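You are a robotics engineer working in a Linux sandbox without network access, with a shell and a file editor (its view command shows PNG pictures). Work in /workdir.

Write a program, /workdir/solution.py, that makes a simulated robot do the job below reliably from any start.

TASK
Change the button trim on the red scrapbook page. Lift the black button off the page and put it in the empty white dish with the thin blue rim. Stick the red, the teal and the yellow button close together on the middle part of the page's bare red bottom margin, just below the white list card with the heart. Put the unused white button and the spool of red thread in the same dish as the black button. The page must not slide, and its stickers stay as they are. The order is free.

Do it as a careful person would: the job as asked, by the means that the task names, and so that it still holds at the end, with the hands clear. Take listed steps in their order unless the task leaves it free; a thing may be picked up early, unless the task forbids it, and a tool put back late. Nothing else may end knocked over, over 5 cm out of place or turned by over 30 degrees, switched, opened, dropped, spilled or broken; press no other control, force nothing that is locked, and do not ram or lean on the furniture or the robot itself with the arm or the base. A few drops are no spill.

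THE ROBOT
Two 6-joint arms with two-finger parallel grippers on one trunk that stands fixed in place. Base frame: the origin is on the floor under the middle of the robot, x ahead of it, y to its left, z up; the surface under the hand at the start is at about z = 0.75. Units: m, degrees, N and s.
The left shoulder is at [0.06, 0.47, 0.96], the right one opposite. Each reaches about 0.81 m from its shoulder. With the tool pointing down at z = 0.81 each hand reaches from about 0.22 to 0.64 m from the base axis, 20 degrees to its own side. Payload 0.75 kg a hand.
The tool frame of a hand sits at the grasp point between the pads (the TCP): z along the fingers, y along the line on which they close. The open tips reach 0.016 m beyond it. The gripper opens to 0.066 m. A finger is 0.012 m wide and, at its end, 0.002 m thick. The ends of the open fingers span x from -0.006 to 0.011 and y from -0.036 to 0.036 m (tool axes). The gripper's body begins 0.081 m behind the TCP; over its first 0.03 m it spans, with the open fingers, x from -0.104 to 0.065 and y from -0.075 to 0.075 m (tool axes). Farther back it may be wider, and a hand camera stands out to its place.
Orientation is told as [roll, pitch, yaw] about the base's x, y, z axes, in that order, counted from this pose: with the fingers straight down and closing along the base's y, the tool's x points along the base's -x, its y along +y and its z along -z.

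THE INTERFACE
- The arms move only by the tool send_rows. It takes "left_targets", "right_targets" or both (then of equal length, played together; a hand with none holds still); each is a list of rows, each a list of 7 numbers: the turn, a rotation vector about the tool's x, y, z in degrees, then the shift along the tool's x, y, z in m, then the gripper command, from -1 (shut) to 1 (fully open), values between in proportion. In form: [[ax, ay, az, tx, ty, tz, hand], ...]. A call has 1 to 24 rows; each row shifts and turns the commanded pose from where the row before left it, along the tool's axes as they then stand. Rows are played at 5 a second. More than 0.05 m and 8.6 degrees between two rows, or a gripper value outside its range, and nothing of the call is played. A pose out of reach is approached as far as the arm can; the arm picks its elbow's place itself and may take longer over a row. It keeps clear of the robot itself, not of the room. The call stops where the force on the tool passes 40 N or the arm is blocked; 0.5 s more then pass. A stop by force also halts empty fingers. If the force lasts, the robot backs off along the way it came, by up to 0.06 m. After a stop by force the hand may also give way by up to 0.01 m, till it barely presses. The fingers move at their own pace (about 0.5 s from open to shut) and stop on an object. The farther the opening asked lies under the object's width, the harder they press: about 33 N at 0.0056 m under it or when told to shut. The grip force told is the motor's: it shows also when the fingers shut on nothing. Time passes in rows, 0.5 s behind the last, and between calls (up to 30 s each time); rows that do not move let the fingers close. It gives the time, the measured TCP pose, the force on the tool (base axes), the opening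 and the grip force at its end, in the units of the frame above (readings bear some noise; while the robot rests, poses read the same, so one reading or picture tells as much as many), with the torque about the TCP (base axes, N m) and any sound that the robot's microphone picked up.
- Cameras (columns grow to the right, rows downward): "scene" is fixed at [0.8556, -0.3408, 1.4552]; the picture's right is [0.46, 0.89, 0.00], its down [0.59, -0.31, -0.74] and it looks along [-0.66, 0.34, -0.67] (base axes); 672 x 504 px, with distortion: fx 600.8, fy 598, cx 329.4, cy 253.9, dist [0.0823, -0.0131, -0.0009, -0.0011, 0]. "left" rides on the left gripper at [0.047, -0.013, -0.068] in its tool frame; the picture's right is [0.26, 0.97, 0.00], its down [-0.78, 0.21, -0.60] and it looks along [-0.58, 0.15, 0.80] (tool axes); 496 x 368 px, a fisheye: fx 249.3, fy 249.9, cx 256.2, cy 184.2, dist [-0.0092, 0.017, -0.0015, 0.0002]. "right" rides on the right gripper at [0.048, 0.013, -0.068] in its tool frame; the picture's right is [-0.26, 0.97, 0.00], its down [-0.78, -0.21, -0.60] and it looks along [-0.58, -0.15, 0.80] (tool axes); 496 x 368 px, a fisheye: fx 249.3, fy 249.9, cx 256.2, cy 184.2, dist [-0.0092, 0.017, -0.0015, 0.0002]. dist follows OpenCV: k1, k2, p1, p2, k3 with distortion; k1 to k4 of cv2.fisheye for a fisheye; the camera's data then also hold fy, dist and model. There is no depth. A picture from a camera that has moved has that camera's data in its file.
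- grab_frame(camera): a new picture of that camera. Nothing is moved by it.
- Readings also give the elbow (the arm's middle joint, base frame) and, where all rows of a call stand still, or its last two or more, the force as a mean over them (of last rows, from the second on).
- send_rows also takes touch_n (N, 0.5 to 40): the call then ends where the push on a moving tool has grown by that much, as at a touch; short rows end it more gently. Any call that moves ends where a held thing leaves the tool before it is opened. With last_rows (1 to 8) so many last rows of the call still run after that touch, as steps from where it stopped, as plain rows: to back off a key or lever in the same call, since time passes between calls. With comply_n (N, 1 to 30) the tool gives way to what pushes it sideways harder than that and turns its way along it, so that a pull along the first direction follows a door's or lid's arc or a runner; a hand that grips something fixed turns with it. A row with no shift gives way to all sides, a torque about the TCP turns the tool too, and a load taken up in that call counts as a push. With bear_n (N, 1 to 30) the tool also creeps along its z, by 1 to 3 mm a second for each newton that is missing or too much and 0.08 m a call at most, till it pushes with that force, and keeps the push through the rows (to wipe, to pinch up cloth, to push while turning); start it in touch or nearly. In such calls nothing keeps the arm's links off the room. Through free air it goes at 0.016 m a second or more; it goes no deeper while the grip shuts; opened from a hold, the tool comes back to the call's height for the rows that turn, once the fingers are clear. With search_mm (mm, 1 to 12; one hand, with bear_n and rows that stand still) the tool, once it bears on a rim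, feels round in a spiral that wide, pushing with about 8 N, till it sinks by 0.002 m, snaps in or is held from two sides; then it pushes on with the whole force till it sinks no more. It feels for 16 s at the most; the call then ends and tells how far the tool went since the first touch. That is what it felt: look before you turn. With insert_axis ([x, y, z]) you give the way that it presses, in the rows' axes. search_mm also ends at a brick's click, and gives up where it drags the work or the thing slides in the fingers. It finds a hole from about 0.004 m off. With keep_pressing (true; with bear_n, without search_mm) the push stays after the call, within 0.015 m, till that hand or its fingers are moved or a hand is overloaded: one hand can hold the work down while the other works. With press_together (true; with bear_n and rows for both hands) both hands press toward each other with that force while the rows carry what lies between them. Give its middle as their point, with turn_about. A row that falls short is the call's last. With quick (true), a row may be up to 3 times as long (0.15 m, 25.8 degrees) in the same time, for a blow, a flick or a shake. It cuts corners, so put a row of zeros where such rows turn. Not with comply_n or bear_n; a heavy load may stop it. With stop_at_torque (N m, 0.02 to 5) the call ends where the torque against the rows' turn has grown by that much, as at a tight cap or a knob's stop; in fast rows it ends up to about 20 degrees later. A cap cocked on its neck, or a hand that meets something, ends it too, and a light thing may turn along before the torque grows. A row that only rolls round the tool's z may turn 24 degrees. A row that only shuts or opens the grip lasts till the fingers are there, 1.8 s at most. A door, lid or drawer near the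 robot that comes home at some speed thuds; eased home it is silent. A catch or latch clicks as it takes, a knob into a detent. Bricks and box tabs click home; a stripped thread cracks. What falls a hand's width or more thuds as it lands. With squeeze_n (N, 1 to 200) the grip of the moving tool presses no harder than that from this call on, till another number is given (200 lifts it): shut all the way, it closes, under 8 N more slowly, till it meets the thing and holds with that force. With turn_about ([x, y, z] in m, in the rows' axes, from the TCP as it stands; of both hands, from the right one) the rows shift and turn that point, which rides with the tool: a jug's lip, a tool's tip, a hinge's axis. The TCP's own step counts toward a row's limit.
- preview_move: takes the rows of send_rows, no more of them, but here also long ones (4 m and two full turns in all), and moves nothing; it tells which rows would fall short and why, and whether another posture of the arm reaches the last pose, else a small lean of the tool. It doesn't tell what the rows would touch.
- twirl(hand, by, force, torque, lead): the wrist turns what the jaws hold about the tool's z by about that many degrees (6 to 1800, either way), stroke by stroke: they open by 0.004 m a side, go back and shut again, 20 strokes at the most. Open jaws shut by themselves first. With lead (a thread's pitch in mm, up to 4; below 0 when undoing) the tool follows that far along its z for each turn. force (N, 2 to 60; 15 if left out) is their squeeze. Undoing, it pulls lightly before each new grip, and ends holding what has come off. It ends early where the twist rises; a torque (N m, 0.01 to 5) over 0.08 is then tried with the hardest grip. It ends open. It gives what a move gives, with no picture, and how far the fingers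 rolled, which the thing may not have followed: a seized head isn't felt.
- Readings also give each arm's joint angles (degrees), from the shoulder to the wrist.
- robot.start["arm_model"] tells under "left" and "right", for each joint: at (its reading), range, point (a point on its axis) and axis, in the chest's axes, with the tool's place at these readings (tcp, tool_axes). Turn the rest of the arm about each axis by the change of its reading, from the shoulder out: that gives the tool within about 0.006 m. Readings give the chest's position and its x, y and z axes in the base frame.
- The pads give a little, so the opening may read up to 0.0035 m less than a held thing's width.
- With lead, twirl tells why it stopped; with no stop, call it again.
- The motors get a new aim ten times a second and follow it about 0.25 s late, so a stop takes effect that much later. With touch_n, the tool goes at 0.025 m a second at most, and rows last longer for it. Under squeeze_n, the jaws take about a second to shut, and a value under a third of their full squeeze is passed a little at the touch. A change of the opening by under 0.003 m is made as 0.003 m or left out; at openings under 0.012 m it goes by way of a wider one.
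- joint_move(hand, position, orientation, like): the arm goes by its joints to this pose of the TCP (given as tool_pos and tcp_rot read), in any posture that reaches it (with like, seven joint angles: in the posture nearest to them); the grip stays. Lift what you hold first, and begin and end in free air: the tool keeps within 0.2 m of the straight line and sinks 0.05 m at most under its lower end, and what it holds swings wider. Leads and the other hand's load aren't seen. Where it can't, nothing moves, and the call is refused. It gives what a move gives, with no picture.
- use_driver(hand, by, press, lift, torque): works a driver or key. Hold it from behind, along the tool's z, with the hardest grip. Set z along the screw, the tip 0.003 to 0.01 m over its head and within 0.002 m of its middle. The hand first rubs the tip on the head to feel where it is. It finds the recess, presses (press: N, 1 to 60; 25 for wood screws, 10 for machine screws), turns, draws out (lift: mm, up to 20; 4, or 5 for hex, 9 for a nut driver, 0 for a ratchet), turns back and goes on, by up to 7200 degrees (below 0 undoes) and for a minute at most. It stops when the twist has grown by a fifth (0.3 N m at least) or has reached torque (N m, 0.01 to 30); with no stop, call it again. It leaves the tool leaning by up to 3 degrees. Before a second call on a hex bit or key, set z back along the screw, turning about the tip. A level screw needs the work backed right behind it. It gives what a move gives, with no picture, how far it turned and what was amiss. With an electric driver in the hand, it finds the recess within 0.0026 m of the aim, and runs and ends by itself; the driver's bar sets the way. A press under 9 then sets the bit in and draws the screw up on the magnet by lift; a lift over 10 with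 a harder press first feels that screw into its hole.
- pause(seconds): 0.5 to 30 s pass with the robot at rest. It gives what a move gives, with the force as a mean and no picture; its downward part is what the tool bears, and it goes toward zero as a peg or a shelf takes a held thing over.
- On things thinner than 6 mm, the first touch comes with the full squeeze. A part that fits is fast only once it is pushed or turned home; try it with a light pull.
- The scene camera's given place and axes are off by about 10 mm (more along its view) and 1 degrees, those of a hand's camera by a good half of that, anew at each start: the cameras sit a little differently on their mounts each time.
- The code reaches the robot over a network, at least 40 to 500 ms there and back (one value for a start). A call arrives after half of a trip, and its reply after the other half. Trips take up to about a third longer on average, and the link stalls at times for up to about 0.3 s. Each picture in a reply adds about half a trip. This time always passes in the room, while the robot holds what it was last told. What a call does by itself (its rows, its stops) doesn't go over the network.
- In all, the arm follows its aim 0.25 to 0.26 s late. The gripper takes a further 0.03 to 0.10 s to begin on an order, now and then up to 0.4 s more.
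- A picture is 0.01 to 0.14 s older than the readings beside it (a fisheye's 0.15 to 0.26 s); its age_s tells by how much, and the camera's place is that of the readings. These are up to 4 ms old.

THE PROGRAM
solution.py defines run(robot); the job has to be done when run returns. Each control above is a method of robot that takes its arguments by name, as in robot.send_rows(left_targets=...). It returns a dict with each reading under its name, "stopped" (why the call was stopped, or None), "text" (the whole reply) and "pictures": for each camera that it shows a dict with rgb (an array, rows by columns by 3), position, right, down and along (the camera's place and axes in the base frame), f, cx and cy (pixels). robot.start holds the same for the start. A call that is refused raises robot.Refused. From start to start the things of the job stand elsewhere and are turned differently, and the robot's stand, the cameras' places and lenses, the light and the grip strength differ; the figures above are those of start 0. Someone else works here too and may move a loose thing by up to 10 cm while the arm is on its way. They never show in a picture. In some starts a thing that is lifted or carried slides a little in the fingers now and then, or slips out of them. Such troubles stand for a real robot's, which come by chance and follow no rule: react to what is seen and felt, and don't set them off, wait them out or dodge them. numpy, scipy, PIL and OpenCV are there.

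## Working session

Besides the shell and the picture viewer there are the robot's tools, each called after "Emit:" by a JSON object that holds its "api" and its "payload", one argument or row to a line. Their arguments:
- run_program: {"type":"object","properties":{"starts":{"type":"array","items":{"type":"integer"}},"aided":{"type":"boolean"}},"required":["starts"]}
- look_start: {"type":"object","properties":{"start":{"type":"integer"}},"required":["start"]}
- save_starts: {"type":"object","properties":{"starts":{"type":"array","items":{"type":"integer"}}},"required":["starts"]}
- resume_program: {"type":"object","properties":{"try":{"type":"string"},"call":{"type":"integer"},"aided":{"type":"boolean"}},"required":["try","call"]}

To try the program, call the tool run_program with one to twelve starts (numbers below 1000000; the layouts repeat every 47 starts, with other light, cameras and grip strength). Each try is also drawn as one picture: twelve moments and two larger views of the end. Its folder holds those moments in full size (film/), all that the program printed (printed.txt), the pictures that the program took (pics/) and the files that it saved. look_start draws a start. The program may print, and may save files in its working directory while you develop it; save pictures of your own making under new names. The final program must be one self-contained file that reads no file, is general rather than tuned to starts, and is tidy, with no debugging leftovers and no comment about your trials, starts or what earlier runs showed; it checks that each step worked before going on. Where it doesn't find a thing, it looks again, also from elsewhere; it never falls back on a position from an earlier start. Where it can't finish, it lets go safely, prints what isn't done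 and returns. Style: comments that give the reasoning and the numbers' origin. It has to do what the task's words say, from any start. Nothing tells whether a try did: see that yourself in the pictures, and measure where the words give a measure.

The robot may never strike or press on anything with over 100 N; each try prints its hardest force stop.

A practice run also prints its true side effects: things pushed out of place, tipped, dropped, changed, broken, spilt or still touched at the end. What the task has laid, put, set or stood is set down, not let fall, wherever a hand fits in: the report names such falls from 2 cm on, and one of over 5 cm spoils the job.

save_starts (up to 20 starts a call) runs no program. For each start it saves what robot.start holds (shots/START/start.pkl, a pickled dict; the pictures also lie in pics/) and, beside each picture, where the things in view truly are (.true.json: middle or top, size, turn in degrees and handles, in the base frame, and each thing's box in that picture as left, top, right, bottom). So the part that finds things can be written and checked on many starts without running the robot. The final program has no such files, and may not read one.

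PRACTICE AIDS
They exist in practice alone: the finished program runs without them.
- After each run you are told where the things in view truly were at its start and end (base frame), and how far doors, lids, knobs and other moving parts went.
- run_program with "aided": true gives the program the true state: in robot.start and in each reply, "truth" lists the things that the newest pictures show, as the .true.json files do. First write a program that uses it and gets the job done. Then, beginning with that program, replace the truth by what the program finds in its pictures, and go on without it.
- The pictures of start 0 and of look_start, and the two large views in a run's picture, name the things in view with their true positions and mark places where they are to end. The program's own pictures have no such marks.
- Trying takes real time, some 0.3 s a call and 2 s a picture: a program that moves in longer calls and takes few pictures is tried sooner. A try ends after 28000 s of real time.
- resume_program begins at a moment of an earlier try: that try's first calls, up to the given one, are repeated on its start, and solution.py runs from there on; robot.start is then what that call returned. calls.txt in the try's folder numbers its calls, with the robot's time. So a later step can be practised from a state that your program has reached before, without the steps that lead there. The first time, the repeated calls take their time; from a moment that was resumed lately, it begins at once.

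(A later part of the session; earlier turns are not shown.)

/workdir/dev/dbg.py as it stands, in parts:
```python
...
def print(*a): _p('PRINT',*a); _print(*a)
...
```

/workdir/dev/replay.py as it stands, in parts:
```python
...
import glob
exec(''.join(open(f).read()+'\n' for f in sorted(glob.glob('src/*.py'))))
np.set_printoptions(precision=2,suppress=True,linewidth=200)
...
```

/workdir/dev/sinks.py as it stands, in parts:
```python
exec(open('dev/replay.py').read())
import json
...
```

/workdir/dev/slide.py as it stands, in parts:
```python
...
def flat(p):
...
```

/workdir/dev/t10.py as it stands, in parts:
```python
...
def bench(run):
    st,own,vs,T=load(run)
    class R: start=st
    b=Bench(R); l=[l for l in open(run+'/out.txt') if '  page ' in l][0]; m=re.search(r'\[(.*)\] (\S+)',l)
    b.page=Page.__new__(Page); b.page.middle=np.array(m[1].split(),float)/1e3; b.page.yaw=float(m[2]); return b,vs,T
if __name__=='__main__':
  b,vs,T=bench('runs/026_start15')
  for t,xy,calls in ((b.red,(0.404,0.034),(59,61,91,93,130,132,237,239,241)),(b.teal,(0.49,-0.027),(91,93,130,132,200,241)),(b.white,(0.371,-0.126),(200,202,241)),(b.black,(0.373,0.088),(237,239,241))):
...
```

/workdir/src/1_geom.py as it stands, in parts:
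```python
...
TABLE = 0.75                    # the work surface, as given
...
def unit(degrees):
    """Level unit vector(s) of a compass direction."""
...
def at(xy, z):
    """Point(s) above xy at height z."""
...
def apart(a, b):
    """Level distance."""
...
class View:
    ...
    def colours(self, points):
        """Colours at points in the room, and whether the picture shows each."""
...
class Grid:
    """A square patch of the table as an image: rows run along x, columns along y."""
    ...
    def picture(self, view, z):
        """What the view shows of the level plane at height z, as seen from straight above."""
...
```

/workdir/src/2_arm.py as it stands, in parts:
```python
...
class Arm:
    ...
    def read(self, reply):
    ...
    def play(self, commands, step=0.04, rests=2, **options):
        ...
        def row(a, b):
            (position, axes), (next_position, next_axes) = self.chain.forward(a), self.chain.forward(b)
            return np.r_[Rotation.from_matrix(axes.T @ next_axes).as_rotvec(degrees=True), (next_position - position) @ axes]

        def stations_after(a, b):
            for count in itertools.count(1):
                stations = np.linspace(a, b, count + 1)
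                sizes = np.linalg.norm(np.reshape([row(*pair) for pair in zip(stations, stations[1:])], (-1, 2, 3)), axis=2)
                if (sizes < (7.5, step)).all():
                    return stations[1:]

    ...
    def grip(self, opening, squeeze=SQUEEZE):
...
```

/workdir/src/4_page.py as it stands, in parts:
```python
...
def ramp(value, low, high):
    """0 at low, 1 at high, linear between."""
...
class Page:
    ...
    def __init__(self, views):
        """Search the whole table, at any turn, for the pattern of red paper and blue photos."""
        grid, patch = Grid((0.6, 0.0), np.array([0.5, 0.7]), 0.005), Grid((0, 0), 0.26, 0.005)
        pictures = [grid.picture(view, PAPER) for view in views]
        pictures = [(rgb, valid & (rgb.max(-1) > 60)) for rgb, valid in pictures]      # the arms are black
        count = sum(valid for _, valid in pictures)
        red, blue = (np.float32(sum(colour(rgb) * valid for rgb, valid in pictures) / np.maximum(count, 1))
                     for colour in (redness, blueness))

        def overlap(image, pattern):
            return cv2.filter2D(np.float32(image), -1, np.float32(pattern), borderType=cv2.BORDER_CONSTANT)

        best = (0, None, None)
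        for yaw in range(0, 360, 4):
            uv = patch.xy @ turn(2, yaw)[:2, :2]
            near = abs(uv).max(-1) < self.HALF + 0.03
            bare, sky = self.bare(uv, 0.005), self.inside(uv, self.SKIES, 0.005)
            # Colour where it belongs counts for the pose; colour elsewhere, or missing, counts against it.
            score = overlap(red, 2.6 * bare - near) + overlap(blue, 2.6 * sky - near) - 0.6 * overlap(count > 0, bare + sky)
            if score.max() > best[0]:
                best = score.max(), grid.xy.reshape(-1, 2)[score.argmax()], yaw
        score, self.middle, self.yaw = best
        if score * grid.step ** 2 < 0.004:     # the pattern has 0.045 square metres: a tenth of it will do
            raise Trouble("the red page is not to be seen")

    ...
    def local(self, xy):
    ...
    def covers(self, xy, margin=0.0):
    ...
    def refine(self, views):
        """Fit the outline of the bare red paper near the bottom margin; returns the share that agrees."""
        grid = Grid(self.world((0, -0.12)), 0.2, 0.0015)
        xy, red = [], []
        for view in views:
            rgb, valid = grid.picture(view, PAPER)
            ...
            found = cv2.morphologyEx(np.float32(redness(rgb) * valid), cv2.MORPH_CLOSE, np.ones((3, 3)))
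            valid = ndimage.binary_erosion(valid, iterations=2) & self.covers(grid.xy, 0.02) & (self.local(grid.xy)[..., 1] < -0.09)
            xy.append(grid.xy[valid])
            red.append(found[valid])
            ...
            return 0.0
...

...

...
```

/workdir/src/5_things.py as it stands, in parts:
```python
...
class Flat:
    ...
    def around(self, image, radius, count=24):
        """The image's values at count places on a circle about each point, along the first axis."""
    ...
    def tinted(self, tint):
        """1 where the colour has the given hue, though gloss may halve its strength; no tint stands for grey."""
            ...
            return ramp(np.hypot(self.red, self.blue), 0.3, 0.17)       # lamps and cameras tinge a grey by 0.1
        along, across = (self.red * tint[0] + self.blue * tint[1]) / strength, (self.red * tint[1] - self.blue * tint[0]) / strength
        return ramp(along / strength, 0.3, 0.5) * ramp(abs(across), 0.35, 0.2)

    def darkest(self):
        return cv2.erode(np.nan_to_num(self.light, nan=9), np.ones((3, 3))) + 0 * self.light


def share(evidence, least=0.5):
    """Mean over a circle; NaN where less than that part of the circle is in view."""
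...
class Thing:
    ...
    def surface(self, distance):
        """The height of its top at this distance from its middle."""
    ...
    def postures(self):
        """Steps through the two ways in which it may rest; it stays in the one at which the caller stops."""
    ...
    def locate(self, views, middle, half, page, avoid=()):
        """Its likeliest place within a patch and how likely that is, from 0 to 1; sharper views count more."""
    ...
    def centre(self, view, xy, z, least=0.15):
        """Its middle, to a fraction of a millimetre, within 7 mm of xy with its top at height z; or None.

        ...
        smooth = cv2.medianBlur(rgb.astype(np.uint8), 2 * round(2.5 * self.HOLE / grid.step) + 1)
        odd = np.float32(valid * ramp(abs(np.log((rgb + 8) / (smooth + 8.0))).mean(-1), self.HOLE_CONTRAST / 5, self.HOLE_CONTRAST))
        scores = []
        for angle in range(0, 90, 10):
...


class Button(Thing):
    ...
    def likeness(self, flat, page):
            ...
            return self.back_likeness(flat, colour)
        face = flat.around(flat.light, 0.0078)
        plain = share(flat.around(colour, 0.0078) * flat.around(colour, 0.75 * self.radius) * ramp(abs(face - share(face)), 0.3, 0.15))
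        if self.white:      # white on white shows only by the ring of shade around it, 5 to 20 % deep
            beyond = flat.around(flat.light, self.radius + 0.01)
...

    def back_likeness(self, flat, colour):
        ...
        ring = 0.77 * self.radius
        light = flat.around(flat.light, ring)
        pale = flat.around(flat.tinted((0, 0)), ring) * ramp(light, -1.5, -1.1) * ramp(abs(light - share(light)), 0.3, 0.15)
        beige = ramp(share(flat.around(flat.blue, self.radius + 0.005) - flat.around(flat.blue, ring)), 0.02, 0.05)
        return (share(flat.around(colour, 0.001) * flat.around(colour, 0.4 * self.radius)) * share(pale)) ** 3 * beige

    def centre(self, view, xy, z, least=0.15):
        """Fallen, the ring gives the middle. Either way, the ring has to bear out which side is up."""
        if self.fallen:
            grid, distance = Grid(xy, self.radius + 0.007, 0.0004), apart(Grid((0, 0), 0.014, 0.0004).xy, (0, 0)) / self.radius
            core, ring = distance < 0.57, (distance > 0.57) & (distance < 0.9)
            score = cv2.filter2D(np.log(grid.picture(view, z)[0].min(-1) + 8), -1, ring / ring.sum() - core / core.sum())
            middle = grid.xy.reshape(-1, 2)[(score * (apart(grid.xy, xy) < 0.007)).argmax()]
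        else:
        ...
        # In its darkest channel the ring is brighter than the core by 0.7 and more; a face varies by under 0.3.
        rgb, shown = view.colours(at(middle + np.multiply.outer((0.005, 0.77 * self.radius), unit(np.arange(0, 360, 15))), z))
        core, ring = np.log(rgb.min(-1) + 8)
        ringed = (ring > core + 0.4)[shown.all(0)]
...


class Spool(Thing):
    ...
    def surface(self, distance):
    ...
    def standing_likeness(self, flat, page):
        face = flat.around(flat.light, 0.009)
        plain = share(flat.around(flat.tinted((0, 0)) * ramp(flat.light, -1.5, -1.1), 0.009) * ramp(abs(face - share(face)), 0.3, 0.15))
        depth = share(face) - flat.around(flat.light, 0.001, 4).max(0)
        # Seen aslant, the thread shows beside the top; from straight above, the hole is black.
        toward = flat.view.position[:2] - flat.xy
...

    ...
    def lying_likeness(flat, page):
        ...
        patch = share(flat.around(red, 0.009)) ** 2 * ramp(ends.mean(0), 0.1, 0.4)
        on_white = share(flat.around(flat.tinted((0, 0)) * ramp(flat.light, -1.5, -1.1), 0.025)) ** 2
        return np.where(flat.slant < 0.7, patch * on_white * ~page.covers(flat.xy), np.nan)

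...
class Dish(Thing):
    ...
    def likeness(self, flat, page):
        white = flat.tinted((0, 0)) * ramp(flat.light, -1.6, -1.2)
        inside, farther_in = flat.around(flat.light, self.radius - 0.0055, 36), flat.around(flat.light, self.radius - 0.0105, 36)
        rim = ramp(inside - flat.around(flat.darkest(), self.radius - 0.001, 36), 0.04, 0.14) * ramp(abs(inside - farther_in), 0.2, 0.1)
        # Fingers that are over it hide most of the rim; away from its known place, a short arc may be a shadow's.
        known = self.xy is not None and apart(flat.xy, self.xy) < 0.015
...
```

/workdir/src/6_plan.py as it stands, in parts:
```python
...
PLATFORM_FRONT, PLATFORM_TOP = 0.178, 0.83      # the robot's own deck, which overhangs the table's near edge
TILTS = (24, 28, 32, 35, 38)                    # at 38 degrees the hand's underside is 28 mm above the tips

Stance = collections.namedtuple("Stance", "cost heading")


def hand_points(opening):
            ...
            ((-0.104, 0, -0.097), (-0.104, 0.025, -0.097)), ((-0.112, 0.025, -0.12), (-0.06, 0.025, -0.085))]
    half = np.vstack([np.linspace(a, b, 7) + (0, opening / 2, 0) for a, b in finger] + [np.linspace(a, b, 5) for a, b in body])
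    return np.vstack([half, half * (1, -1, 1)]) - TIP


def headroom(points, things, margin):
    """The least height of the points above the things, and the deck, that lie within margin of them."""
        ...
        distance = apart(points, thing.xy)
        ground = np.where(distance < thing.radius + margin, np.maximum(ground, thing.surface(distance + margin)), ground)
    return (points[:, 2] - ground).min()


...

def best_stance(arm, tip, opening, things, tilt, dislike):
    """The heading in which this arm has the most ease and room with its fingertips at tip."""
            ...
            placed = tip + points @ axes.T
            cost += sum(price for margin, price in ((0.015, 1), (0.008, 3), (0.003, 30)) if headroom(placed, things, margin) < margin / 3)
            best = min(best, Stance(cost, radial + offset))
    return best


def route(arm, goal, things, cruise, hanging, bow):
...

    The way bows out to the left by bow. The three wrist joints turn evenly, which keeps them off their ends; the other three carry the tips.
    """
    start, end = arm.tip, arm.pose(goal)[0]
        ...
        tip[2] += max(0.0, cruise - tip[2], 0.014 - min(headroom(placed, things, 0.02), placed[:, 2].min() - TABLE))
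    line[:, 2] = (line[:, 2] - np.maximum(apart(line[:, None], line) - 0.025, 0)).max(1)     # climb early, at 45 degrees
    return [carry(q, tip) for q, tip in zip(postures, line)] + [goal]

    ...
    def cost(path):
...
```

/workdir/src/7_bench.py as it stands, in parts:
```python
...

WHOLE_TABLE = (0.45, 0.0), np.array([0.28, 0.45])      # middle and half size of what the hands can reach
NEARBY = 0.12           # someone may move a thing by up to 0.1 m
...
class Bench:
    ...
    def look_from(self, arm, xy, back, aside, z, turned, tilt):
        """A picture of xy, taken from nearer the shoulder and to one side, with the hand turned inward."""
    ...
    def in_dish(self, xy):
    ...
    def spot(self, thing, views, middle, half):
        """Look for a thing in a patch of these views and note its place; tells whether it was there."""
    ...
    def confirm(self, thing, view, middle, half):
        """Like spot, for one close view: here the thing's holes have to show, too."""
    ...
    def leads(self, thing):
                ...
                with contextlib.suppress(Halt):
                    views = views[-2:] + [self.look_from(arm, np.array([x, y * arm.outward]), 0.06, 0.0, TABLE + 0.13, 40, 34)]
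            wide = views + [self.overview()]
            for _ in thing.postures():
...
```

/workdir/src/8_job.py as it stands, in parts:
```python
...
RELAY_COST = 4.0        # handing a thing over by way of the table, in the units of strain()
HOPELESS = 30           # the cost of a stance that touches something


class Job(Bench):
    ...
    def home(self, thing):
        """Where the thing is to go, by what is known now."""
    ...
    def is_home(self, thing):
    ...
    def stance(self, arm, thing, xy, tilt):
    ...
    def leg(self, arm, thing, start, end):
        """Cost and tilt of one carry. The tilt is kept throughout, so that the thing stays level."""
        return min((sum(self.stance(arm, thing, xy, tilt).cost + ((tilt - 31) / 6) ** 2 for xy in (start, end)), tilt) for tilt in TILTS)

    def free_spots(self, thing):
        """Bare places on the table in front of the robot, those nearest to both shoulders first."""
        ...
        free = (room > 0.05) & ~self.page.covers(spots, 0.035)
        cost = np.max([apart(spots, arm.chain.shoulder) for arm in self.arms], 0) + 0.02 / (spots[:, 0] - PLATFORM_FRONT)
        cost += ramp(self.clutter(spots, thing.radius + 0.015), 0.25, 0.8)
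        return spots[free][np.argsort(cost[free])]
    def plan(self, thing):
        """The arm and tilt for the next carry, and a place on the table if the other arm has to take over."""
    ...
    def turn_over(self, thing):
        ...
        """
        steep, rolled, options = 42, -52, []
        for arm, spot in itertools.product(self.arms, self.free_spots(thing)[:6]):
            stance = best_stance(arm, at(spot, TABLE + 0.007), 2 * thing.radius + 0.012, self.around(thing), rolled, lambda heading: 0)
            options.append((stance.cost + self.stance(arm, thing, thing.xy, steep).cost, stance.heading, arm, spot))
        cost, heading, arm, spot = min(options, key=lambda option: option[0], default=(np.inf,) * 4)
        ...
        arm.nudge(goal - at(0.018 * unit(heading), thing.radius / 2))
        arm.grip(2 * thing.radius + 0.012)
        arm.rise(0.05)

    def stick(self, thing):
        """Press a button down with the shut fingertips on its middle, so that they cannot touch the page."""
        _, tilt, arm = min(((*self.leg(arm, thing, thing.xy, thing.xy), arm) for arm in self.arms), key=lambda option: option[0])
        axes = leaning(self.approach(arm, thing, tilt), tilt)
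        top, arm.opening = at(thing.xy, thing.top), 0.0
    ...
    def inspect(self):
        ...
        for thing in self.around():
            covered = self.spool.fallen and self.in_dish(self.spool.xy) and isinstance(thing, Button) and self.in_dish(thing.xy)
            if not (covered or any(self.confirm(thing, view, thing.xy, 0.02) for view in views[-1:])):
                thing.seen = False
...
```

```bash
cd /workdir; rm -rf src_bak4; cp -r src src_bak4; python3 - <<'E'
def edit(p,*pairs):
    s=open(p).read()
    for a,b in pairs:
        assert s.count(a)==1,(p,a,s.count(a)); s=s.replace(a,b)
    open(p,'w').write(s)
edit('src/2_arm.py',
('''            return np.r_[Rotation.from_matrix(axes.T @ next_axes).as_rotvec(degrees=True), (next_position - position) @ axes]
''','''            rotation = Rotation.from_matrix(axes.T @ next_axes).as_rotvec(degrees=True)
            return np.r_[rotation, (next_position - position) @ axes]
'''),
('''                sizes = np.linalg.norm(np.reshape([row(*pair) for pair in zip(stations, stations[1:])], (-1, 2, 3)), axis=2)
                if (sizes < (7.5, step)).all():
''','''                moves = np.reshape([row(*pair) for pair in zip(stations, stations[1:])], (-1, 2, 3))
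                if (np.linalg.norm(moves, axis=2) < (7.5, step)).all():
'''))
edit('src/4_page.py',
('''            score = overlap(red, 2.6 * bare - near) + overlap(blue, 2.6 * sky - near) - 0.6 * overlap(count > 0, bare + sky)
''','''            score = overlap(red, 2.6 * bare - near) + overlap(blue, 2.6 * sky - near)
            score -= 0.6 * overlap(count > 0, bare + sky)
'''),
('''            valid = ndimage.binary_erosion(valid, iterations=2) & self.covers(grid.xy, 0.02) & (self.local(grid.xy)[..., 1] < -0.09)
''','''            valid = ndimage.binary_erosion(valid, iterations=2) & near_margin
'''),
('''        xy, red = [], []
''','''        near_margin = self.covers(grid.xy, 0.02) & (self.local(grid.xy)[..., 1] < -0.09)
        xy, red = [], []
'''))
edit('src/5_things.py',
('''        along, across = (self.red * tint[0] + self.blue * tint[1]) / strength, (self.red * tint[1] - self.blue * tint[0]) / strength
''','''        along = (self.red * tint[0] + self.blue * tint[1]) / strength
        across = (self.red * tint[1] - self.blue * tint[0]) / strength
'''),
('''    def darkest(self):
''','''    def pale(self):
        """1 for white, even in the hand's shadow, which leaves a third of the light."""
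        return self.tinted((0, 0)) * ramp(self.light, -1.5, -1.1)

    def even(self, radius):
        """Like around: 1 where the circle is within 15 % of its mean brightness."""
        light = self.around(self.light, radius)
        return ramp(abs(light - share(light)), 0.3, 0.15)

    def darkest(self):
'''),
('''        odd = np.float32(valid * ramp(abs(np.log((rgb + 8) / (smooth + 8.0))).mean(-1), self.HOLE_CONTRAST / 5, self.HOLE_CONTRAST))
''','''        contrast = abs(np.log((rgb + 8) / (smooth + 8.0))).mean(-1)
        odd = np.float32(valid * ramp(contrast, self.HOLE_CONTRAST / 5, self.HOLE_CONTRAST))
'''),
('''        face = flat.around(flat.light, 0.0078)
        plain = share(flat.around(colour, 0.0078) * flat.around(colour, 0.75 * self.radius) * ramp(abs(face - share(face)), 0.3, 0.15))
''','''        face = flat.around(flat.light, 0.0078)      # between the holes and the raised rim
        plain = share(flat.around(colour, 0.0078) * flat.around(colour, 0.75 * self.radius) * flat.even(0.0078))
'''),
('''        light = flat.around(flat.light, ring)
        pale = flat.around(flat.tinted((0, 0)), ring) * ramp(light, -1.5, -1.1) * ramp(abs(light - share(light)), 0.3, 0.15)
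''','''        core = share(flat.around(colour, 0.001) * flat.around(colour, 0.4 * self.radius))
        pale = share(flat.around(flat.pale(), ring) * flat.even(ring))
'''),
('''        return (share(flat.around(colour, 0.001) * flat.around(colour, 0.4 * self.radius)) * share(pale)) ** 3 * beige
''','''        return (core * pale) ** 3 * beige
'''),
('''            grid, distance = Grid(xy, self.radius + 0.007, 0.0004), apart(Grid((0, 0), 0.014, 0.0004).xy, (0, 0)) / self.radius
            core, ring = distance < 0.57, (distance > 0.57) & (distance < 0.9)
            score = cv2.filter2D(np.log(grid.picture(view, z)[0].min(-1) + 8), -1, ring / ring.sum() - core / core.sum())
''','''            grid, patch = Grid(xy, self.radius + 0.007, 0.0004), Grid((0, 0), 0.014, 0.0004)
            core, disc = (apart(patch.xy, (0, 0)) < part * self.radius for part in (0.57, 0.9))
            ring, light = disc & ~core, np.log(grid.picture(view, z)[0].min(-1) + 8)
            score = cv2.filter2D(light, -1, ring / ring.sum() - core / core.sum())
'''),
('''        rgb, shown = view.colours(at(middle + np.multiply.outer((0.005, 0.77 * self.radius), unit(np.arange(0, 360, 15))), z))
''','''        circles = np.multiply.outer((0.005, 0.77 * self.radius), unit(np.arange(0, 360, 15)))
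        rgb, shown = view.colours(at(middle + circles, z))
'''),
('''        face = flat.around(flat.light, 0.009)
        plain = share(flat.around(flat.tinted((0, 0)) * ramp(flat.light, -1.5, -1.1), 0.009) * ramp(abs(face - share(face)), 0.3, 0.15))
        depth = share(face) - flat.around(flat.light, 0.001, 4).max(0)
''','''        plain = share(flat.around(flat.pale(), 0.009) * flat.even(0.009))
        depth = share(flat.around(flat.light, 0.009)) - flat.around(flat.light, 0.001, 4).max(0)
'''),
('''share(flat.around(flat.tinted((0, 0)) * ramp(flat.light, -1.5, -1.1), 0.025))''','''share(flat.around(flat.pale(), 0.025))'''),
('''        white = flat.tinted((0, 0)) * ramp(flat.light, -1.6, -1.2)
        inside, farther_in = flat.around(flat.light, self.radius - 0.0055, 36), flat.around(flat.light, self.radius - 0.0105, 36)
        rim = ramp(inside - flat.around(flat.darkest(), self.radius - 0.001, 36), 0.04, 0.14) * ramp(abs(inside - farther_in), 0.2, 0.1)
''','''        """The blue rim is thinner than a pixel: it shows as a faint dark line around an even white wall."""
        white = flat.tinted((0, 0)) * ramp(flat.light, -1.6, -1.2)
        inside, farther_in = (flat.around(flat.light, self.radius - inset, 36) for inset in (0.0055, 0.0105))
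        line = inside - flat.around(flat.darkest(), self.radius - 0.001, 36)
        rim = ramp(line, 0.04, 0.14) * ramp(abs(inside - farther_in), 0.2, 0.1)
'''))
edit('src/6_plan.py',
('''    half = np.vstack([np.linspace(a, b, 7) + (0, opening / 2, 0) for a, b in finger] + [np.linspace(a, b, 5) for a, b in body])
''','''    half = np.vstack([np.linspace(a, b, 7) + (0, opening / 2, 0) for a, b in finger]
                     + [np.linspace(a, b, 5) for a, b in body])
'''),
('''        ground = np.where(distance < thing.radius + margin, np.maximum(ground, thing.surface(distance + margin)), ground)
''','''        ground = np.maximum(ground, (distance < thing.radius + margin) * thing.surface(distance + margin))
'''),
('''            cost += sum(price for margin, price in ((0.015, 1), (0.008, 3), (0.003, 30)) if headroom(placed, things, margin) < margin / 3)
''','''            cost += sum(price for margin, price in ((0.015, 1), (0.008, 3), (0.003, HOPELESS))
                        if headroom(placed, things, margin) < margin / 3)
'''),
('''def best_stance(arm, tip, opening, things, tilt, dislike):''','''def best_stance(arm, tip, opening, things, tilt, dislike=lambda heading: 0.0):'''),
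('''
Stance = collections''','''HOPELESS = 30                                   # the cost of a stance that touches something

Stance = collections'''),
('''    The way bows out to the left by bow. The three wrist joints turn evenly, which keeps them off their ends; the other three carry the tips.
''','''    The way bows out to the left by bow, and the load hangs that far under the tips. The three wrist joints
    turn evenly, which keeps them off their ends; the other three carry the tips.
'''),
('''    line[:, 2] = (line[:, 2] - np.maximum(apart(line[:, None], line) - 0.025, 0)).max(1)     # climb early, at 45 degrees
''','''    # Climb early and come down late, at 45 degrees.
    line[:, 2] = (line[:, 2] - np.maximum(apart(line[:, None], line) - 0.025, 0)).max(1)
'''))
edit('src/7_bench.py',
('''                    views = views[-2:] + [self.look_from(arm, np.array([x, y * arm.outward]), 0.06, 0.0, TABLE + 0.13, 40, 34)]
''','''                    view = self.look_from(arm, np.array([x, y * arm.outward]), 0.06, 0.0, TABLE + 0.13, 40, 34)
                    views = [*views[-2:], view]
'''))
edit('src/8_job.py',
('''HOPELESS = 30           # the cost of a stance that touches something
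''',''),
('''        return min((sum(self.stance(arm, thing, xy, tilt).cost + ((tilt - 31) / 6) ** 2 for xy in (start, end)), tilt) for tilt in TILTS)
''','''        def cost(xy, tilt):
            return self.stance(arm, thing, xy, tilt).cost + ((tilt - 31) / 6) ** 2     # the camera sees best near 30

        return min((cost(start, tilt) + cost(end, tilt), tilt) for tilt in TILTS)
'''),
('''        cost = np.max([apart(spots, arm.chain.shoulder) for arm in self.arms], 0) + 0.02 / (spots[:, 0] - PLATFORM_FRONT)
        cost += ramp(''','''        cost = np.max([apart(spots, arm.chain.shoulder) for arm in self.arms], 0)
        cost += 0.02 / (spots[:, 0] - PLATFORM_FRONT) + ramp('''),
('''            stance = best_stance(arm, at(spot, TABLE + 0.007), 2 * thing.radius + 0.012, self.around(thing), rolled, lambda heading: 0)
''','''            stance = best_stance(arm, at(spot, TABLE + 0.007), opening, self.around(thing), rolled)
'''),
("steep, rolled, options = 42, -52, []","steep, rolled, opening, options = 42, -52, 2 * thing.radius + 0.012, []"),
("        arm.grip(2 * thing.radius + 0.012)\n","        arm.grip(opening)\n"),
('''        _, tilt, arm = min(((*self.leg(arm, thing, thing.xy, thing.xy), arm) for arm in self.arms), key=lambda option: option[0])
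''','''        options = [(*self.leg(arm, thing, thing.xy, thing.xy), arm) for arm in self.arms]
        _, tilt, arm = min(options, key=lambda option: option[0])
'''),
('''            covered = self.spool.fallen and self.in_dish(self.spool.xy) and isinstance(thing, Button) and self.in_dish(thing.xy)
            if not (covered or''','''            # A spool that lies in the dish may hide the buttons there.
            covered = self.spool.fallen and self.is_home(self.spool) and isinstance(thing, Button) and self.in_dish(thing.xy)
            if not (covered or'''))
edit('src/8_job.py',
('''            # A spool that lies in the dish may hide the buttons there.
            covered = self.spool.fallen and self.is_home(self.spool) and isinstance(thing, Button) and self.in_dish(thing.xy)
            if not (covered or any(self.confirm(thing, view, thing.xy, 0.02) for view in views[-1:])):
''','''            if isinstance(thing, Button) and self.in_dish(thing.xy) and self.spool.fallen and self.is_home(self.spool):
                continue        # the lying spool may hide it
            if not any(self.confirm(thing, view, thing.xy, 0.02) for view in views[-1:]):
'''))
E
awk 'length>120 {print FILENAME":"FNR":"$0}' src/*.py
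cat > dev/regress.py <<'E'
import sys,glob,warnings; warnings.simplefilter('ignore'); sys.path.insert(0,'dev')
code=open('dev/replay.py').read(); res=[]
for d in sys.argv[1:3]:
    g={}; exec(code.replace("'src/*.py'","'%s/*.py'"%d),g); np=g['np']
    import json,re
    run='runs/026_start15'; errs=json.loads([l for l in open(run+'/out.txt') if 'ERR ' in l][0].split('ERR ')[1].split(']]')[0]+']]')
    st,own,vs=g['views'](run,errs)
    class R: start=st
    j=g['Job'](R); j.page=g['Page'](vs[:13]); out=[j.page.refine(vs[:13]),*j.page.middle,j.page.yaw]; j.first_views=vs[:13]
    for t in j.things:
        for v in (vs[5],vs[11],[v for v in vs if v.call==130][0]):
            for _ in t.postures():
                p,s=t.locate([v],(0.4,0),0.2,j.page); m=t.centre(v,p,t.top) if t is not j.dish else None; out+=[*p,s,*((0,0) if m is None else m)]
        j.spot(t,vs[:13],*g['WHOLE_TABLE'])
    for t in j.order:
        if t.xy is not None: a,tilt,sp=j.plan(t); out+=[a.outward,tilt,*j.leg(a,t,t.xy,j.home(t))]
    out+=list(j.free_spots(j.red).ravel()); res.append(np.array(out))
print(len(res[0]),abs(res[0]-res[1]).max())
E
python3 dev/regress.py src_bak4 src
```

```text
328 0.0
```

```bash
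cd /workdir; cat src/*.py dev/dbg.py > solution.py; python3 -c "exec(open('solution.py').read())"
```

```text
(no output)
```

Emit:
{"api": "run_program", "payload": {
  "starts": [30,31,32,33,34,35,36]
}}

```text
start 30: the program ran to its end; ended at 427 s after 259 calls; force stops 0; side effects: none; picture: runs/029_start30/film.png
truly, at the start (base frame, m): self-adhesive button middle [0.571, 0.125, 0.754], turned -70.0 degrees; bead dish middle [0.391, 0.065, 0.762], turned -120.0 degrees; self-adhesive button middle [0.226, 0.318, 0.753], turned -103.0 degrees; page bottom margin top [0.518, 0.104, 0.75], turned -95.0 degrees; self-adhesive button middle [0.307, 0.296, 0.753], turned 178.0 degrees; self-adhesive button middle [0.39, -0.058, 0.753], turned 177.0 degrees; self-adhesive button middle [0.379, -0.143, 0.753], turned -116.0 degrees; thread spool middle [0.253, -0.166, 0.771], turned -143.0 degrees; film strip paper middle [0.543, 0.39, 0.75], its own corners [[0.516, 0.398, 0.75], [0.527, 0.366, 0.75], [0.57, 0.381, 0.75], [0.56, 0.413, 0.75]], 100% lying open; black paper offcut middle [0.516, 0.436, 0.75], its own corners [[0.475, 0.442, 0.75], [0.508, 0.401, 0.75], [0.554, 0.425, 0.75], [0.526, 0.477, 0.75]], 100% lying open; paper camera middle [0.543, 0.412, 0.752], its own corners [[0.525, 0.434, 0.752], [0.514, 0.408, 0.752], [0.561, 0.389, 0.752], [0.572, 0.415, 0.753]], 100% lying open; paper clock face middle [0.545, 0.416, 0.751], its own corners [[0.531, 0.429, 0.751], [0.531, 0.401, 0.751], [0.56, 0.402, 0.752], [0.56, 0.431, 0.752]], 100% lying open; small paper flag middle [0.524, 0.443, 0.752], its own corners [[0.52, 0.44, 0.752], [0.52, 0.439, 0.752], [0.528, 0.436, 0.752], [0.527, 0.457, 0.752]], 100% lying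 open; paper word strip middle [0.51, 0.464, 0.751], its own corners [[0.508, 0.478, 0.751], [0.507, 0.45, 0.751], [0.512, 0.449, 0.751], [0.513, 0.478, 0.751]], 100% lying open; paper label middle [0.519, 0.458, 0.752], its own corners [[0.519, 0.472, 0.752], [0.514, 0.445, 0.752], [0.519, 0.443, 0.752], [0.524, 0.471, 0.752]], 100% lying open; short piece of twine middle [0.591, 0.137, 0.753]
truly, at the end (base frame, m): self-adhesive button middle [0.41, 0.078, 0.76], turned 171.0 degrees; bead dish middle [0.391, 0.065, 0.762], turned -120.0 degrees; self-adhesive button middle [0.521, 0.137, 0.753], turned -70.0 degrees; page bottom margin top [0.518, 0.105, 0.75], turned -95.0 degrees; self-adhesive button middle [0.517, 0.076, 0.753], turned -163.0 degrees; self-adhesive button middle [0.519, 0.106, 0.753], turned 173.0 degrees; self-adhesive button middle [0.404, 0.051, 0.761], turned -101.0 degrees; thread spool middle [0.377, 0.079, 0.779], turned -152.0 degrees; paper word strip middle [0.51, 0.464, 0.751], its own corners [[0.508, 0.478, 0.751], [0.507, 0.45, 0.751], [0.512, 0.449, 0.751], [0.513, 0.478, 0.751]], 100% lying open; black paper offcut middle [0.516, 0.436, 0.75], its own corners [[0.475, 0.442, 0.75], [0.508, 0.401, 0.75], [0.554, 0.425, 0.75], [0.526, 0.477, 0.75]], 100% lying open; paper label middle [0.519, 0.458, 0.752], its own corners [[0.519, 0.472, 0.752], [0.514, 0.445, 0.752], [0.519, 0.443, 0.752], [0.524, 0.471, 0.752]], 100% lying open; small paper flag middle [0.524, 0.443, 0.752], its own corners [[0.52, 0.44, 0.752], [0.52, 0.439, 0.752], [0.528, 0.436, 0.752], [0.527, 0.457, 0.752]], 100% lying open; paper camera middle [0.543, 0.412, 0.752], its own corners [[0.525, 0.434, 0.752], [0.514, 0.408, 0.752], [0.561, 0.389, 0.752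], [0.572, 0.415, 0.753]], 100% lying open; white tape roll middle [0.545, 0.468, 0.757], turned -90.0 degrees; starry paper card middle [0.538, 0.476, 0.751], its own corners [[0.517, 0.511, 0.751], [0.513, 0.436, 0.751], [0.56, 0.441, 0.752], [0.562, 0.516, 0.752]], 100% lying open; paper clock face middle [0.545, 0.416, 0.751], its own corners [[0.531, 0.429, 0.751], [0.531, 0.401, 0.751], [0.56, 0.402, 0.752], [0.56, 0.431, 0.752]], 100% lying open
the yellow button is not where it seemed to be
The job is done.

start 31: the program ran to its end; ended at 481 s after 240 calls; force stops 0; side effects: none; picture: runs/029_start31/film.png
truly, at the start (base frame, m): self-adhesive button middle [0.521, 0.075, 0.754], turned -70.0 degrees; bead dish middle [0.277, 0.034, 0.762], turned 17.0 degrees; self-adhesive button middle [0.319, 0.151, 0.753], turned -82.0 degrees; page bottom margin top [0.468, 0.054, 0.75], turned -95.0 degrees; self-adhesive button middle [0.375, 0.178, 0.753], turned 82.0 degrees; self-adhesive button middle [0.375, -0.022, 0.753], turned -77.0 degrees; self-adhesive button middle [0.345, -0.296, 0.753], turned -20.0 degrees; thread spool middle [0.319, -0.09, 0.771], turned -49.0 degrees; film strip paper middle [0.493, 0.34, 0.75], its own corners [[0.466, 0.348, 0.75], [0.477, 0.316, 0.75], [0.52, 0.331, 0.75], [0.51, 0.363, 0.75]], 100% lying open; paper camera middle [0.493, 0.362, 0.752], its own corners [[0.475, 0.384, 0.752], [0.464, 0.358, 0.752], [0.511, 0.339, 0.752], [0.522, 0.365, 0.753]], 100% lying open; short piece of twine middle [0.541, 0.087, 0.753]; black paper offcut middle [0.466, 0.386, 0.75], its own corners [[0.425, 0.392, 0.75], [0.458, 0.351, 0.75], [0.504, 0.375, 0.75], [0.476, 0.427, 0.75]], 100%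 lying open; paper film frame middle [0.532, 0.356, 0.753], its own corners [[0.517, 0.361, 0.752], [0.521, 0.344, 0.752], [0.546, 0.351, 0.753], [0.542, 0.369, 0.753]], 100% lying open; brown tape roll middle [0.587, 0.286, 0.753], turned -90.0 degrees; round paper tag middle [0.527, 0.379, 0.753], its own corners [[0.508, 0.398, 0.752], [0.507, 0.358, 0.753], [0.547, 0.36, 0.754], [0.547, 0.401, 0.753]], 100% lying open; paper label middle [0.469, 0.408, 0.752], its own corners [[0.469, 0.422, 0.752], [0.464, 0.395, 0.752], [0.469, 0.393, 0.752], [0.474, 0.421, 0.752]], 100% lying open
truly, at the end (base frame, m): self-adhesive button middle [0.296, 0.047, 0.76], turned 176.0 degrees; bead dish middle [0.278, 0.033, 0.762], turned 15.0 degrees; self-adhesive button middle [0.472, 0.085, 0.753], turned -77.0 degrees; page bottom margin top [0.468, 0.054, 0.75], turned -95.0 degrees; self-adhesive button middle [0.466, 0.026, 0.753], turned 90.0 degrees; self-adhesive button middle [0.47, 0.054, 0.753], turned -66.0 degrees; self-adhesive button middle [0.345, -0.296, 0.753], turned -20.0 degrees; thread spool middle [0.28, 0.013, 0.779], turned -58.0 degrees; paper word strip middle [0.46, 0.414, 0.751], its own corners [[0.458, 0.428, 0.751], [0.457, 0.4, 0.751], [0.462, 0.399, 0.751], [0.463, 0.428, 0.751]], 100% lying open; paper label middle [0.469, 0.408, 0.752], its own corners [[0.469, 0.422, 0.752], [0.464, 0.395, 0.752], [0.469, 0.393, 0.752], [0.474, 0.421, 0.752]], 100% lying open; black paper offcut middle [0.466, 0.386, 0.75], its own corners [[0.425, 0.392, 0.75], [0.458, 0.351, 0.75], [0.504, 0.375, 0.75], [0.476, 0.427, 0.75]], 100% lying open; white tape roll middle [0.495, 0.418, 0.757], turned -90.0 degrees; starry paper card middle [0.488, 0.426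, 0.751], its own corners [[0.467, 0.461, 0.751], [0.463, 0.386, 0.751], [0.51, 0.391, 0.752], [0.512, 0.466, 0.752]], 100% lying open; seat ticket middle [0.492, 0.411, 0.752], its own corners [[0.48, 0.433, 0.752], [0.486, 0.386, 0.752], [0.502, 0.389, 0.752], [0.501, 0.436, 0.752]], 100% lying open; paper ticket middle [0.495, 0.419, 0.752], its own corners [[0.476, 0.427, 0.752], [0.496, 0.397, 0.752], [0.514, 0.41, 0.753], [0.494, 0.44, 0.752]], 100% lying open; paper camera middle [0.493, 0.362, 0.752], its own corners [[0.475, 0.384, 0.752], [0.464, 0.358, 0.752], [0.511, 0.339, 0.752], [0.522, 0.365, 0.753]], 100% lying open
the white button is not where it seemed to be
the white button has been moved
the white button is not held: the fingers are 21 mm apart
the spool is not where it seemed to be
The job is done.

start 32: the program ran to its end; ended at 474 s after 280 calls; force stops 0; side effects: none; picture: runs/029_start32/film.png
truly, at the start (base frame, m): self-adhesive button middle [0.571, 0.025, 0.754], turned -70.0 degrees; bead dish middle [0.405, -0.025, 0.762], turned 24.0 degrees; self-adhesive button middle [0.338, 0.218, 0.753], turned 22.0 degrees; page bottom margin top [0.518, 0.005, 0.75], turned -95.0 degrees; self-adhesive button middle [0.396, 0.161, 0.753], turned -22.0 degrees; self-adhesive button middle [0.399, -0.137, 0.753], turned 112.0 degrees; self-adhesive button middle [0.426, -0.272, 0.753], turned 122.0 degrees; thread spool middle [0.291, -0.097, 0.771], turned 156.0 degrees; long piece of twine middle [0.628, -0.08, 0.755]; ticket booth sticker middle [0.633, -0.131, 0.756], turned -90.0 degrees; heart sticker middle [0.603, 0.0, 0.752], turned -90.0 degrees; short piece of twine middle [0.591, 0.037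, 0.753]; scrapbook page middle [0.646, -0.02, 0.752], turned -95.0 degrees
truly, at the end (base frame, m): self-adhesive button middle [0.421, -0.009, 0.76], turned -176.0 degrees; bead dish middle [0.405, -0.025, 0.762], turned 24.0 degrees; self-adhesive button middle [0.52, 0.035, 0.753], turned 44.0 degrees; page bottom margin top [0.518, 0.005, 0.75], turned -95.0 degrees; self-adhesive button middle [0.515, -0.023, 0.753], turned 13.0 degrees; self-adhesive button middle [0.52, 0.006, 0.753], turned 78.0 degrees; self-adhesive button middle [0.419, -0.038, 0.761], turned 163.0 degrees; thread spool middle [0.392, -0.014, 0.779], turned 160.0 degrees; black paper offcut middle [0.516, 0.336, 0.75], its own corners [[0.475, 0.343, 0.75], [0.508, 0.301, 0.75], [0.554, 0.325, 0.75], [0.526, 0.377, 0.75]], 100% lying open; white tape roll middle [0.544, 0.368, 0.757], turned -90.0 degrees; card strip middle [0.53, -0.615, 0.75], turned -93.0 degrees
The job is done.

start 33: the program ran to its end; ended at 619 s after 337 calls; force stops 0; side effects: none; picture: runs/029_start33/film.png
truly, at the start (base frame, m): self-adhesive button middle [0.563, -0.174, 0.754], turned -115.0 degrees; bead dish middle [0.31, 0.023, 0.762], turned -46.0 degrees; self-adhesive button middle [0.424, 0.2, 0.753], turned -146.0 degrees; page bottom margin top [0.511, -0.151, 0.75], turned -140.0 degrees; self-adhesive button middle [0.462, -0.002, 0.753], turned 37.0 degrees; self-adhesive button middle [0.353, -0.142, 0.753], turned -82.0 degrees; self-adhesive button middle [0.264, -0.258, 0.753], turned -129.0 degrees; thread spool middle [0.284, -0.175, 0.771], turned 34.0 degrees; ticket booth sticker middle [0.496, -0.328, 0.756], turned -135.0 degrees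; long piece of twine middle [0.529, -0.289, 0.755]; scrapbook page middle [0.584, -0.259, 0.752], turned -140.0 degrees; heart sticker middle [0.567, -0.214, 0.752], turned -135.0 degrees; short piece of twine middle [0.585, -0.18, 0.753]; card middle [0.375, -0.559, 0.75], turned -131.0 degrees
truly, at the end (base frame, m): self-adhesive button middle [0.327, 0.038, 0.76], turned -80.0 degrees; bead dish middle [0.311, 0.023, 0.762], turned -47.0 degrees; self-adhesive button middle [0.533, -0.133, 0.753], turned -168.0 degrees; page bottom margin top [0.51, -0.151, 0.75], turned -140.0 degrees; self-adhesive button middle [0.489, -0.175, 0.753], turned 27.0 degrees; self-adhesive button middle [0.514, -0.155, 0.753], turned -107.0 degrees; self-adhesive button middle [0.321, 0.007, 0.761], turned -133.0 degrees; thread spool middle [0.297, 0.034, 0.779], turned 32.0 degrees; card middle [0.375, -0.559, 0.75], turned -131.0 degrees; ticket booth sticker middle [0.496, -0.329, 0.756], turned -135.0 degrees; card middle [0.286, -0.64, 0.75], turned -140.0 degrees; long piece of twine middle [0.529, -0.29, 0.755]; press crank middle [0.294, -0.782, 0.868], turned to 0.0 degrees (shut 0.0, open 360.0); scrapbook page middle [0.584, -0.26, 0.752], turned -140.0 degrees; card strip middle [0.184, -0.7, 0.75], turned -133.0 degrees; heart sticker middle [0.567, -0.215, 0.752], turned -135.0 degrees
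truly, parts that move: press crank turns from 0 (shut) to 360 (open) degrees: 0 at the start, 0 to 0 on the way, 0 at the end
The job is done.

start 34: the program ran to its end; ended at 476 s after 295 calls; force stops 0; side effects: none; picture: runs/029_start34/film.png
truly, at the start (base frame, m): self-adhesive button middle [0.571, 0.125, 0.754], turned -70.0 degrees; bead dish middle [0.303, 0.149, 0.762], turned 180.0 degrees; self-adhesive button middle [0.272, 0.282, 0.753], turned -92.0 degrees; page bottom margin top [0.518, 0.105, 0.75], turned -95.0 degrees; self-adhesive button middle [0.382, 0.294, 0.753], turned -63.0 degrees; self-adhesive button middle [0.387, 0.057, 0.753], turned -111.0 degrees; self-adhesive button middle [0.374, -0.115, 0.753], turned -162.0 degrees; thread spool middle [0.273, 0.021, 0.771], turned 133.0 degrees; film strip paper middle [0.543, 0.39, 0.75], its own corners [[0.516, 0.398, 0.75], [0.527, 0.366, 0.75], [0.57, 0.381, 0.75], [0.56, 0.414, 0.75]], 100% lying open; paper camera middle [0.543, 0.412, 0.752], its own corners [[0.525, 0.434, 0.752], [0.514, 0.408, 0.752], [0.561, 0.39, 0.752], [0.572, 0.415, 0.753]], 100% lying open; paper clock face middle [0.545, 0.416, 0.751], its own corners [[0.531, 0.43, 0.751], [0.531, 0.401, 0.751], [0.56, 0.402, 0.752], [0.56, 0.431, 0.752]], 100% lying open; paper pennant middle [0.546, 0.417, 0.752], its own corners [[0.533, 0.417, 0.752], [0.533, 0.415, 0.752], [0.563, 0.405, 0.753], [0.554, 0.431, 0.752]], 100% lying open; black paper offcut middle [0.516, 0.436, 0.75], its own corners [[0.475, 0.443, 0.75], [0.508, 0.401, 0.75], [0.554, 0.425, 0.75], [0.526, 0.477, 0.75]], 100% lying open; small paper flag middle [0.524, 0.443, 0.752], its own corners [[0.52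, 0.441, 0.752], [0.52, 0.439, 0.752], [0.528, 0.436, 0.752], [0.527, 0.457, 0.752]], 100% lying open; paper film frame middle [0.582, 0.406, 0.753], its own corners [[0.567, 0.412, 0.752], [0.571, 0.394, 0.752], [0.596, 0.401, 0.753], [0.592, 0.419, 0.753]], 100% lying open; paper label middle [0.519, 0.458, 0.752], its own corners [[0.519, 0.472, 0.752], [0.514, 0.445, 0.752], [0.519, 0.443, 0.752], [0.524, 0.471, 0.752]], 100% lying open
truly, at the end (base frame, m): self-adhesive button middle [0.319, 0.165, 0.76], turned 178.0 degrees; bead dish middle [0.303, 0.149, 0.762], turned 179.0 degrees; self-adhesive button middle [0.521, 0.135, 0.753], turned -78.0 degrees; page bottom margin top [0.518, 0.103, 0.75], turned -95.0 degrees; self-adhesive button middle [0.516, 0.076, 0.753], turned -59.0 degrees; self-adhesive button middle [0.522, 0.104, 0.753], turned -95.0 degrees; self-adhesive button middle [0.316, 0.135, 0.761], turned -179.0 degrees; thread spool middle [0.289, 0.157, 0.779], turned 139.0 degrees; paper word strip middle [0.51, 0.464, 0.751], its own corners [[0.508, 0.478, 0.751], [0.507, 0.45, 0.751], [0.512, 0.449, 0.751], [0.513, 0.478, 0.751]], 100% lying open; black paper offcut middle [0.516, 0.436, 0.75], its own corners [[0.475, 0.443, 0.75], [0.508, 0.401, 0.75], [0.554, 0.425, 0.75], [0.526, 0.477, 0.75]], 100% lying open; paper label middle [0.519, 0.458, 0.752], its own corners [[0.519, 0.472, 0.752], [0.514, 0.445, 0.752], [0.519, 0.443, 0.752], [0.524, 0.471, 0.752]], 100% lying open; small paper flag middle [0.524, 0.443, 0.752], its own corners [[0.52, 0.441, 0.752], [0.52, 0.439, 0.752], [0.528, 0.436, 0.752], [0.527, 0.457, 0.752]], 100% lying open; paper camera middle [0.543, 0.412, 0.752], its own corners [[0.525, 0.434, 0.752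], [0.514, 0.408, 0.752], [0.561, 0.39, 0.752], [0.572, 0.415, 0.753]], 100% lying open; white tape roll middle [0.544, 0.468, 0.757], turned -90.0 degrees; starry paper card middle [0.538, 0.476, 0.751], its own corners [[0.517, 0.511, 0.751], [0.512, 0.436, 0.751], [0.56, 0.441, 0.752], [0.562, 0.516, 0.752]], 100% lying open; paper clock face middle [0.545, 0.416, 0.751], its own corners [[0.531, 0.43, 0.751], [0.531, 0.401, 0.751], [0.56, 0.402, 0.752], [0.56, 0.431, 0.752]], 100% lying open
The job is done.

start 35: the program ran to its end; ended at 545 s after 308 calls; force stops 0; side effects: none; picture: runs/029_start35/film.png
truly, at the start (base frame, m): self-adhesive button middle [0.521, 0.075, 0.754], turned -70.0 degrees; bead dish middle [0.32, 0.04, 0.762], turned -90.0 degrees; self-adhesive button middle [0.211, 0.163, 0.753], turned -139.0 degrees; page bottom margin top [0.468, 0.055, 0.75], turned -95.0 degrees; self-adhesive button middle [0.367, 0.13, 0.753], turned 65.0 degrees; self-adhesive button middle [0.378, -0.098, 0.753], turned -112.0 degrees; self-adhesive button middle [0.338, -0.187, 0.753], turned -118.0 degrees; thread spool middle [0.315, -0.05, 0.771], turned -74.0 degrees; film strip paper middle [0.493, 0.34, 0.75], its own corners [[0.466, 0.348, 0.75], [0.477, 0.316, 0.75], [0.52, 0.331, 0.75], [0.51, 0.364, 0.75]], 100% lying open; paper camera middle [0.493, 0.362, 0.752], its own corners [[0.475, 0.384, 0.752], [0.464, 0.358, 0.752], [0.511, 0.34, 0.752], [0.522, 0.365, 0.753]], 100% lying open; black paper offcut middle [0.466, 0.386, 0.75], its own corners [[0.425, 0.393, 0.75], [0.458, 0.351, 0.75], [0.504, 0.375, 0.75], [0.476, 0.427, 0.75]], 100% lying open; short piece of twine middle [0.541, 0.087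, 0.753]; brown tape roll middle [0.587, 0.286, 0.753], turned -90.0 degrees; round paper tag middle [0.527, 0.379, 0.753], its own corners [[0.507, 0.398, 0.752], [0.507, 0.358, 0.753], [0.547, 0.36, 0.754], [0.547, 0.401, 0.753]], 100% lying open; seat ticket middle [0.492, 0.411, 0.752], its own corners [[0.48, 0.433, 0.752], [0.485, 0.386, 0.752], [0.502, 0.389, 0.752], [0.501, 0.436, 0.752]], 100% lying open; heart sticker middle [0.553, 0.05, 0.752], turned -90.0 degrees
truly, at the end (base frame, m): self-adhesive button middle [0.337, 0.056, 0.76], turned 171.0 degrees; bead dish middle [0.32, 0.04, 0.762], turned -90.0 degrees; self-adhesive button middle [0.47, 0.086, 0.753], turned -102.0 degrees; page bottom margin top [0.467, 0.054, 0.75], turned -95.0 degrees; self-adhesive button middle [0.466, 0.025, 0.753], turned 78.0 degrees; self-adhesive button middle [0.468, 0.057, 0.753], turned -113.0 degrees; self-adhesive button middle [0.336, 0.028, 0.761], turned -114.0 degrees; thread spool middle [0.308, 0.045, 0.779], turned -73.0 degrees; black paper offcut middle [0.466, 0.386, 0.75], its own corners [[0.425, 0.393, 0.75], [0.458, 0.351, 0.75], [0.504, 0.375, 0.75], [0.476, 0.427, 0.75]], 100% lying open; white tape roll middle [0.494, 0.418, 0.757], turned -90.0 degrees; starry paper card middle [0.488, 0.426, 0.751], its own corners [[0.467, 0.461, 0.751], [0.462, 0.386, 0.751], [0.51, 0.391, 0.752], [0.512, 0.466, 0.752]], 100% lying open; seat ticket middle [0.492, 0.411, 0.752], its own corners [[0.48, 0.433, 0.752], [0.485, 0.386, 0.752], [0.502, 0.389, 0.752], [0.501, 0.436, 0.752]], 100% lying open; paper ticket middle [0.495, 0.419, 0.752], its own corners [[0.476, 0.427, 0.752], [0.495, 0.397, 0.752], [0.514, 0.41, 0.753], [0.494, 0.44, 0.752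]], 100% lying open; paper camera middle [0.493, 0.362, 0.752], its own corners [[0.475, 0.384, 0.752], [0.464, 0.358, 0.752], [0.511, 0.34, 0.752], [0.522, 0.365, 0.753]], 100% lying open; paper clock face middle [0.495, 0.366, 0.751], its own corners [[0.481, 0.38, 0.751], [0.481, 0.351, 0.751], [0.51, 0.352, 0.752], [0.51, 0.381, 0.752]], 100% lying open; paper pennant middle [0.496, 0.367, 0.752], its own corners [[0.483, 0.367, 0.752], [0.483, 0.365, 0.752], [0.513, 0.355, 0.753], [0.504, 0.381, 0.752]], 100% lying open
the teal button has been moved
The job is done.

start 36: the program ran to its end; ended at 696 s after 366 calls; force stops 0; side effects: none; picture: runs/029_start36/film.png
truly, at the start (base frame, m): self-adhesive button middle [0.571, 0.025, 0.754], turned -70.0 degrees; bead dish middle [0.36, 0.025, 0.762], turned 21.0 degrees; self-adhesive button middle [0.236, 0.214, 0.753], turned -40.0 degrees; page bottom margin top [0.518, 0.004, 0.75], turned -95.0 degrees; self-adhesive button middle [0.39, 0.192, 0.753], turned 110.0 degrees; self-adhesive button middle [0.378, -0.113, 0.753], turned 45.0 degrees; self-adhesive button middle [0.286, -0.273, 0.753], turned -167.0 degrees; thread spool middle [0.262, -0.04, 0.771], turned 176.0 degrees; ticket booth sticker middle [0.633, -0.131, 0.756], turned -90.0 degrees; long piece of twine middle [0.628, -0.081, 0.755]; scrapbook page middle [0.646, -0.02, 0.752], turned -95.0 degrees; heart sticker middle [0.603, 0.0, 0.752], turned -90.0 degrees; short piece of twine middle [0.591, 0.037, 0.753]; film strip paper middle [0.543, 0.29, 0.75], its own corners [[0.516, 0.298, 0.75], [0.527, 0.266, 0.75], [0.57, 0.281, 0.75], [0.56, 0.313, 0.75]], 100% lying open
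truly, at the end (base frame, m): self-adhesive button middle [0.376, 0.041, 0.76], turned -177.0 degrees; bead dish middle [0.36, 0.025, 0.762], turned 21.0 degrees; self-adhesive button middle [0.519, 0.036, 0.753], turned -5.0 degrees; page bottom margin top [0.517, 0.005, 0.75], turned -95.0 degrees; self-adhesive button middle [0.515, -0.023, 0.753], turned 146.0 degrees; self-adhesive button middle [0.518, 0.005, 0.753], turned 7.0 degrees; self-adhesive button middle [0.286, -0.273, 0.753], turned -167.0 degrees; thread spool middle [0.35, 0.024, 0.779], turned -173.0 degrees; paper word strip middle [0.51, 0.364, 0.751], its own corners [[0.508, 0.378, 0.751], [0.507, 0.35, 0.751], [0.512, 0.349, 0.751], [0.513, 0.378, 0.751]], 100% lying open; paper label middle [0.519, 0.358, 0.752], its own corners [[0.519, 0.372, 0.752], [0.514, 0.345, 0.752], [0.519, 0.343, 0.752], [0.524, 0.371, 0.752]], 100% lying open; black paper offcut middle [0.516, 0.336, 0.75], its own corners [[0.475, 0.342, 0.75], [0.508, 0.301, 0.75], [0.554, 0.325, 0.75], [0.526, 0.377, 0.75]], 100% lying open; small paper flag middle [0.524, 0.343, 0.752], its own corners [[0.52, 0.34, 0.752], [0.52, 0.339, 0.752], [0.528, 0.336, 0.752], [0.527, 0.357, 0.752]], 100% lying open; starry paper card middle [0.538, 0.376, 0.751], its own corners [[0.517, 0.411, 0.751], [0.513, 0.336, 0.751], [0.56, 0.341, 0.752], [0.562, 0.416, 0.752]], 100% lying open; white tape roll middle [0.545, 0.368, 0.757], turned -90.0 degrees; seat ticket middle [0.542, 0.361, 0.752], its own corners [[0.53, 0.383, 0.752], [0.536, 0.336, 0.752], [0.552, 0.339, 0.752], [0.551, 0.386, 0.752]], 100% lying open; paper ticket middle [0.545, 0.369, 0.752], its own corners [[0.526, 0.377, 0.752], [0.545, 0.347, 0.752], [0.564, 0.36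, 0.753], [0.544, 0.39, 0.752]], 100% lying open
the white button is not where it seemed to be
the white button is not where it seemed to be
the white button is not where it seemed to be
the white button is not where it seemed to be
the white button is not where it seemed to be
the white button is not where it seemed to be
The job is done.
```

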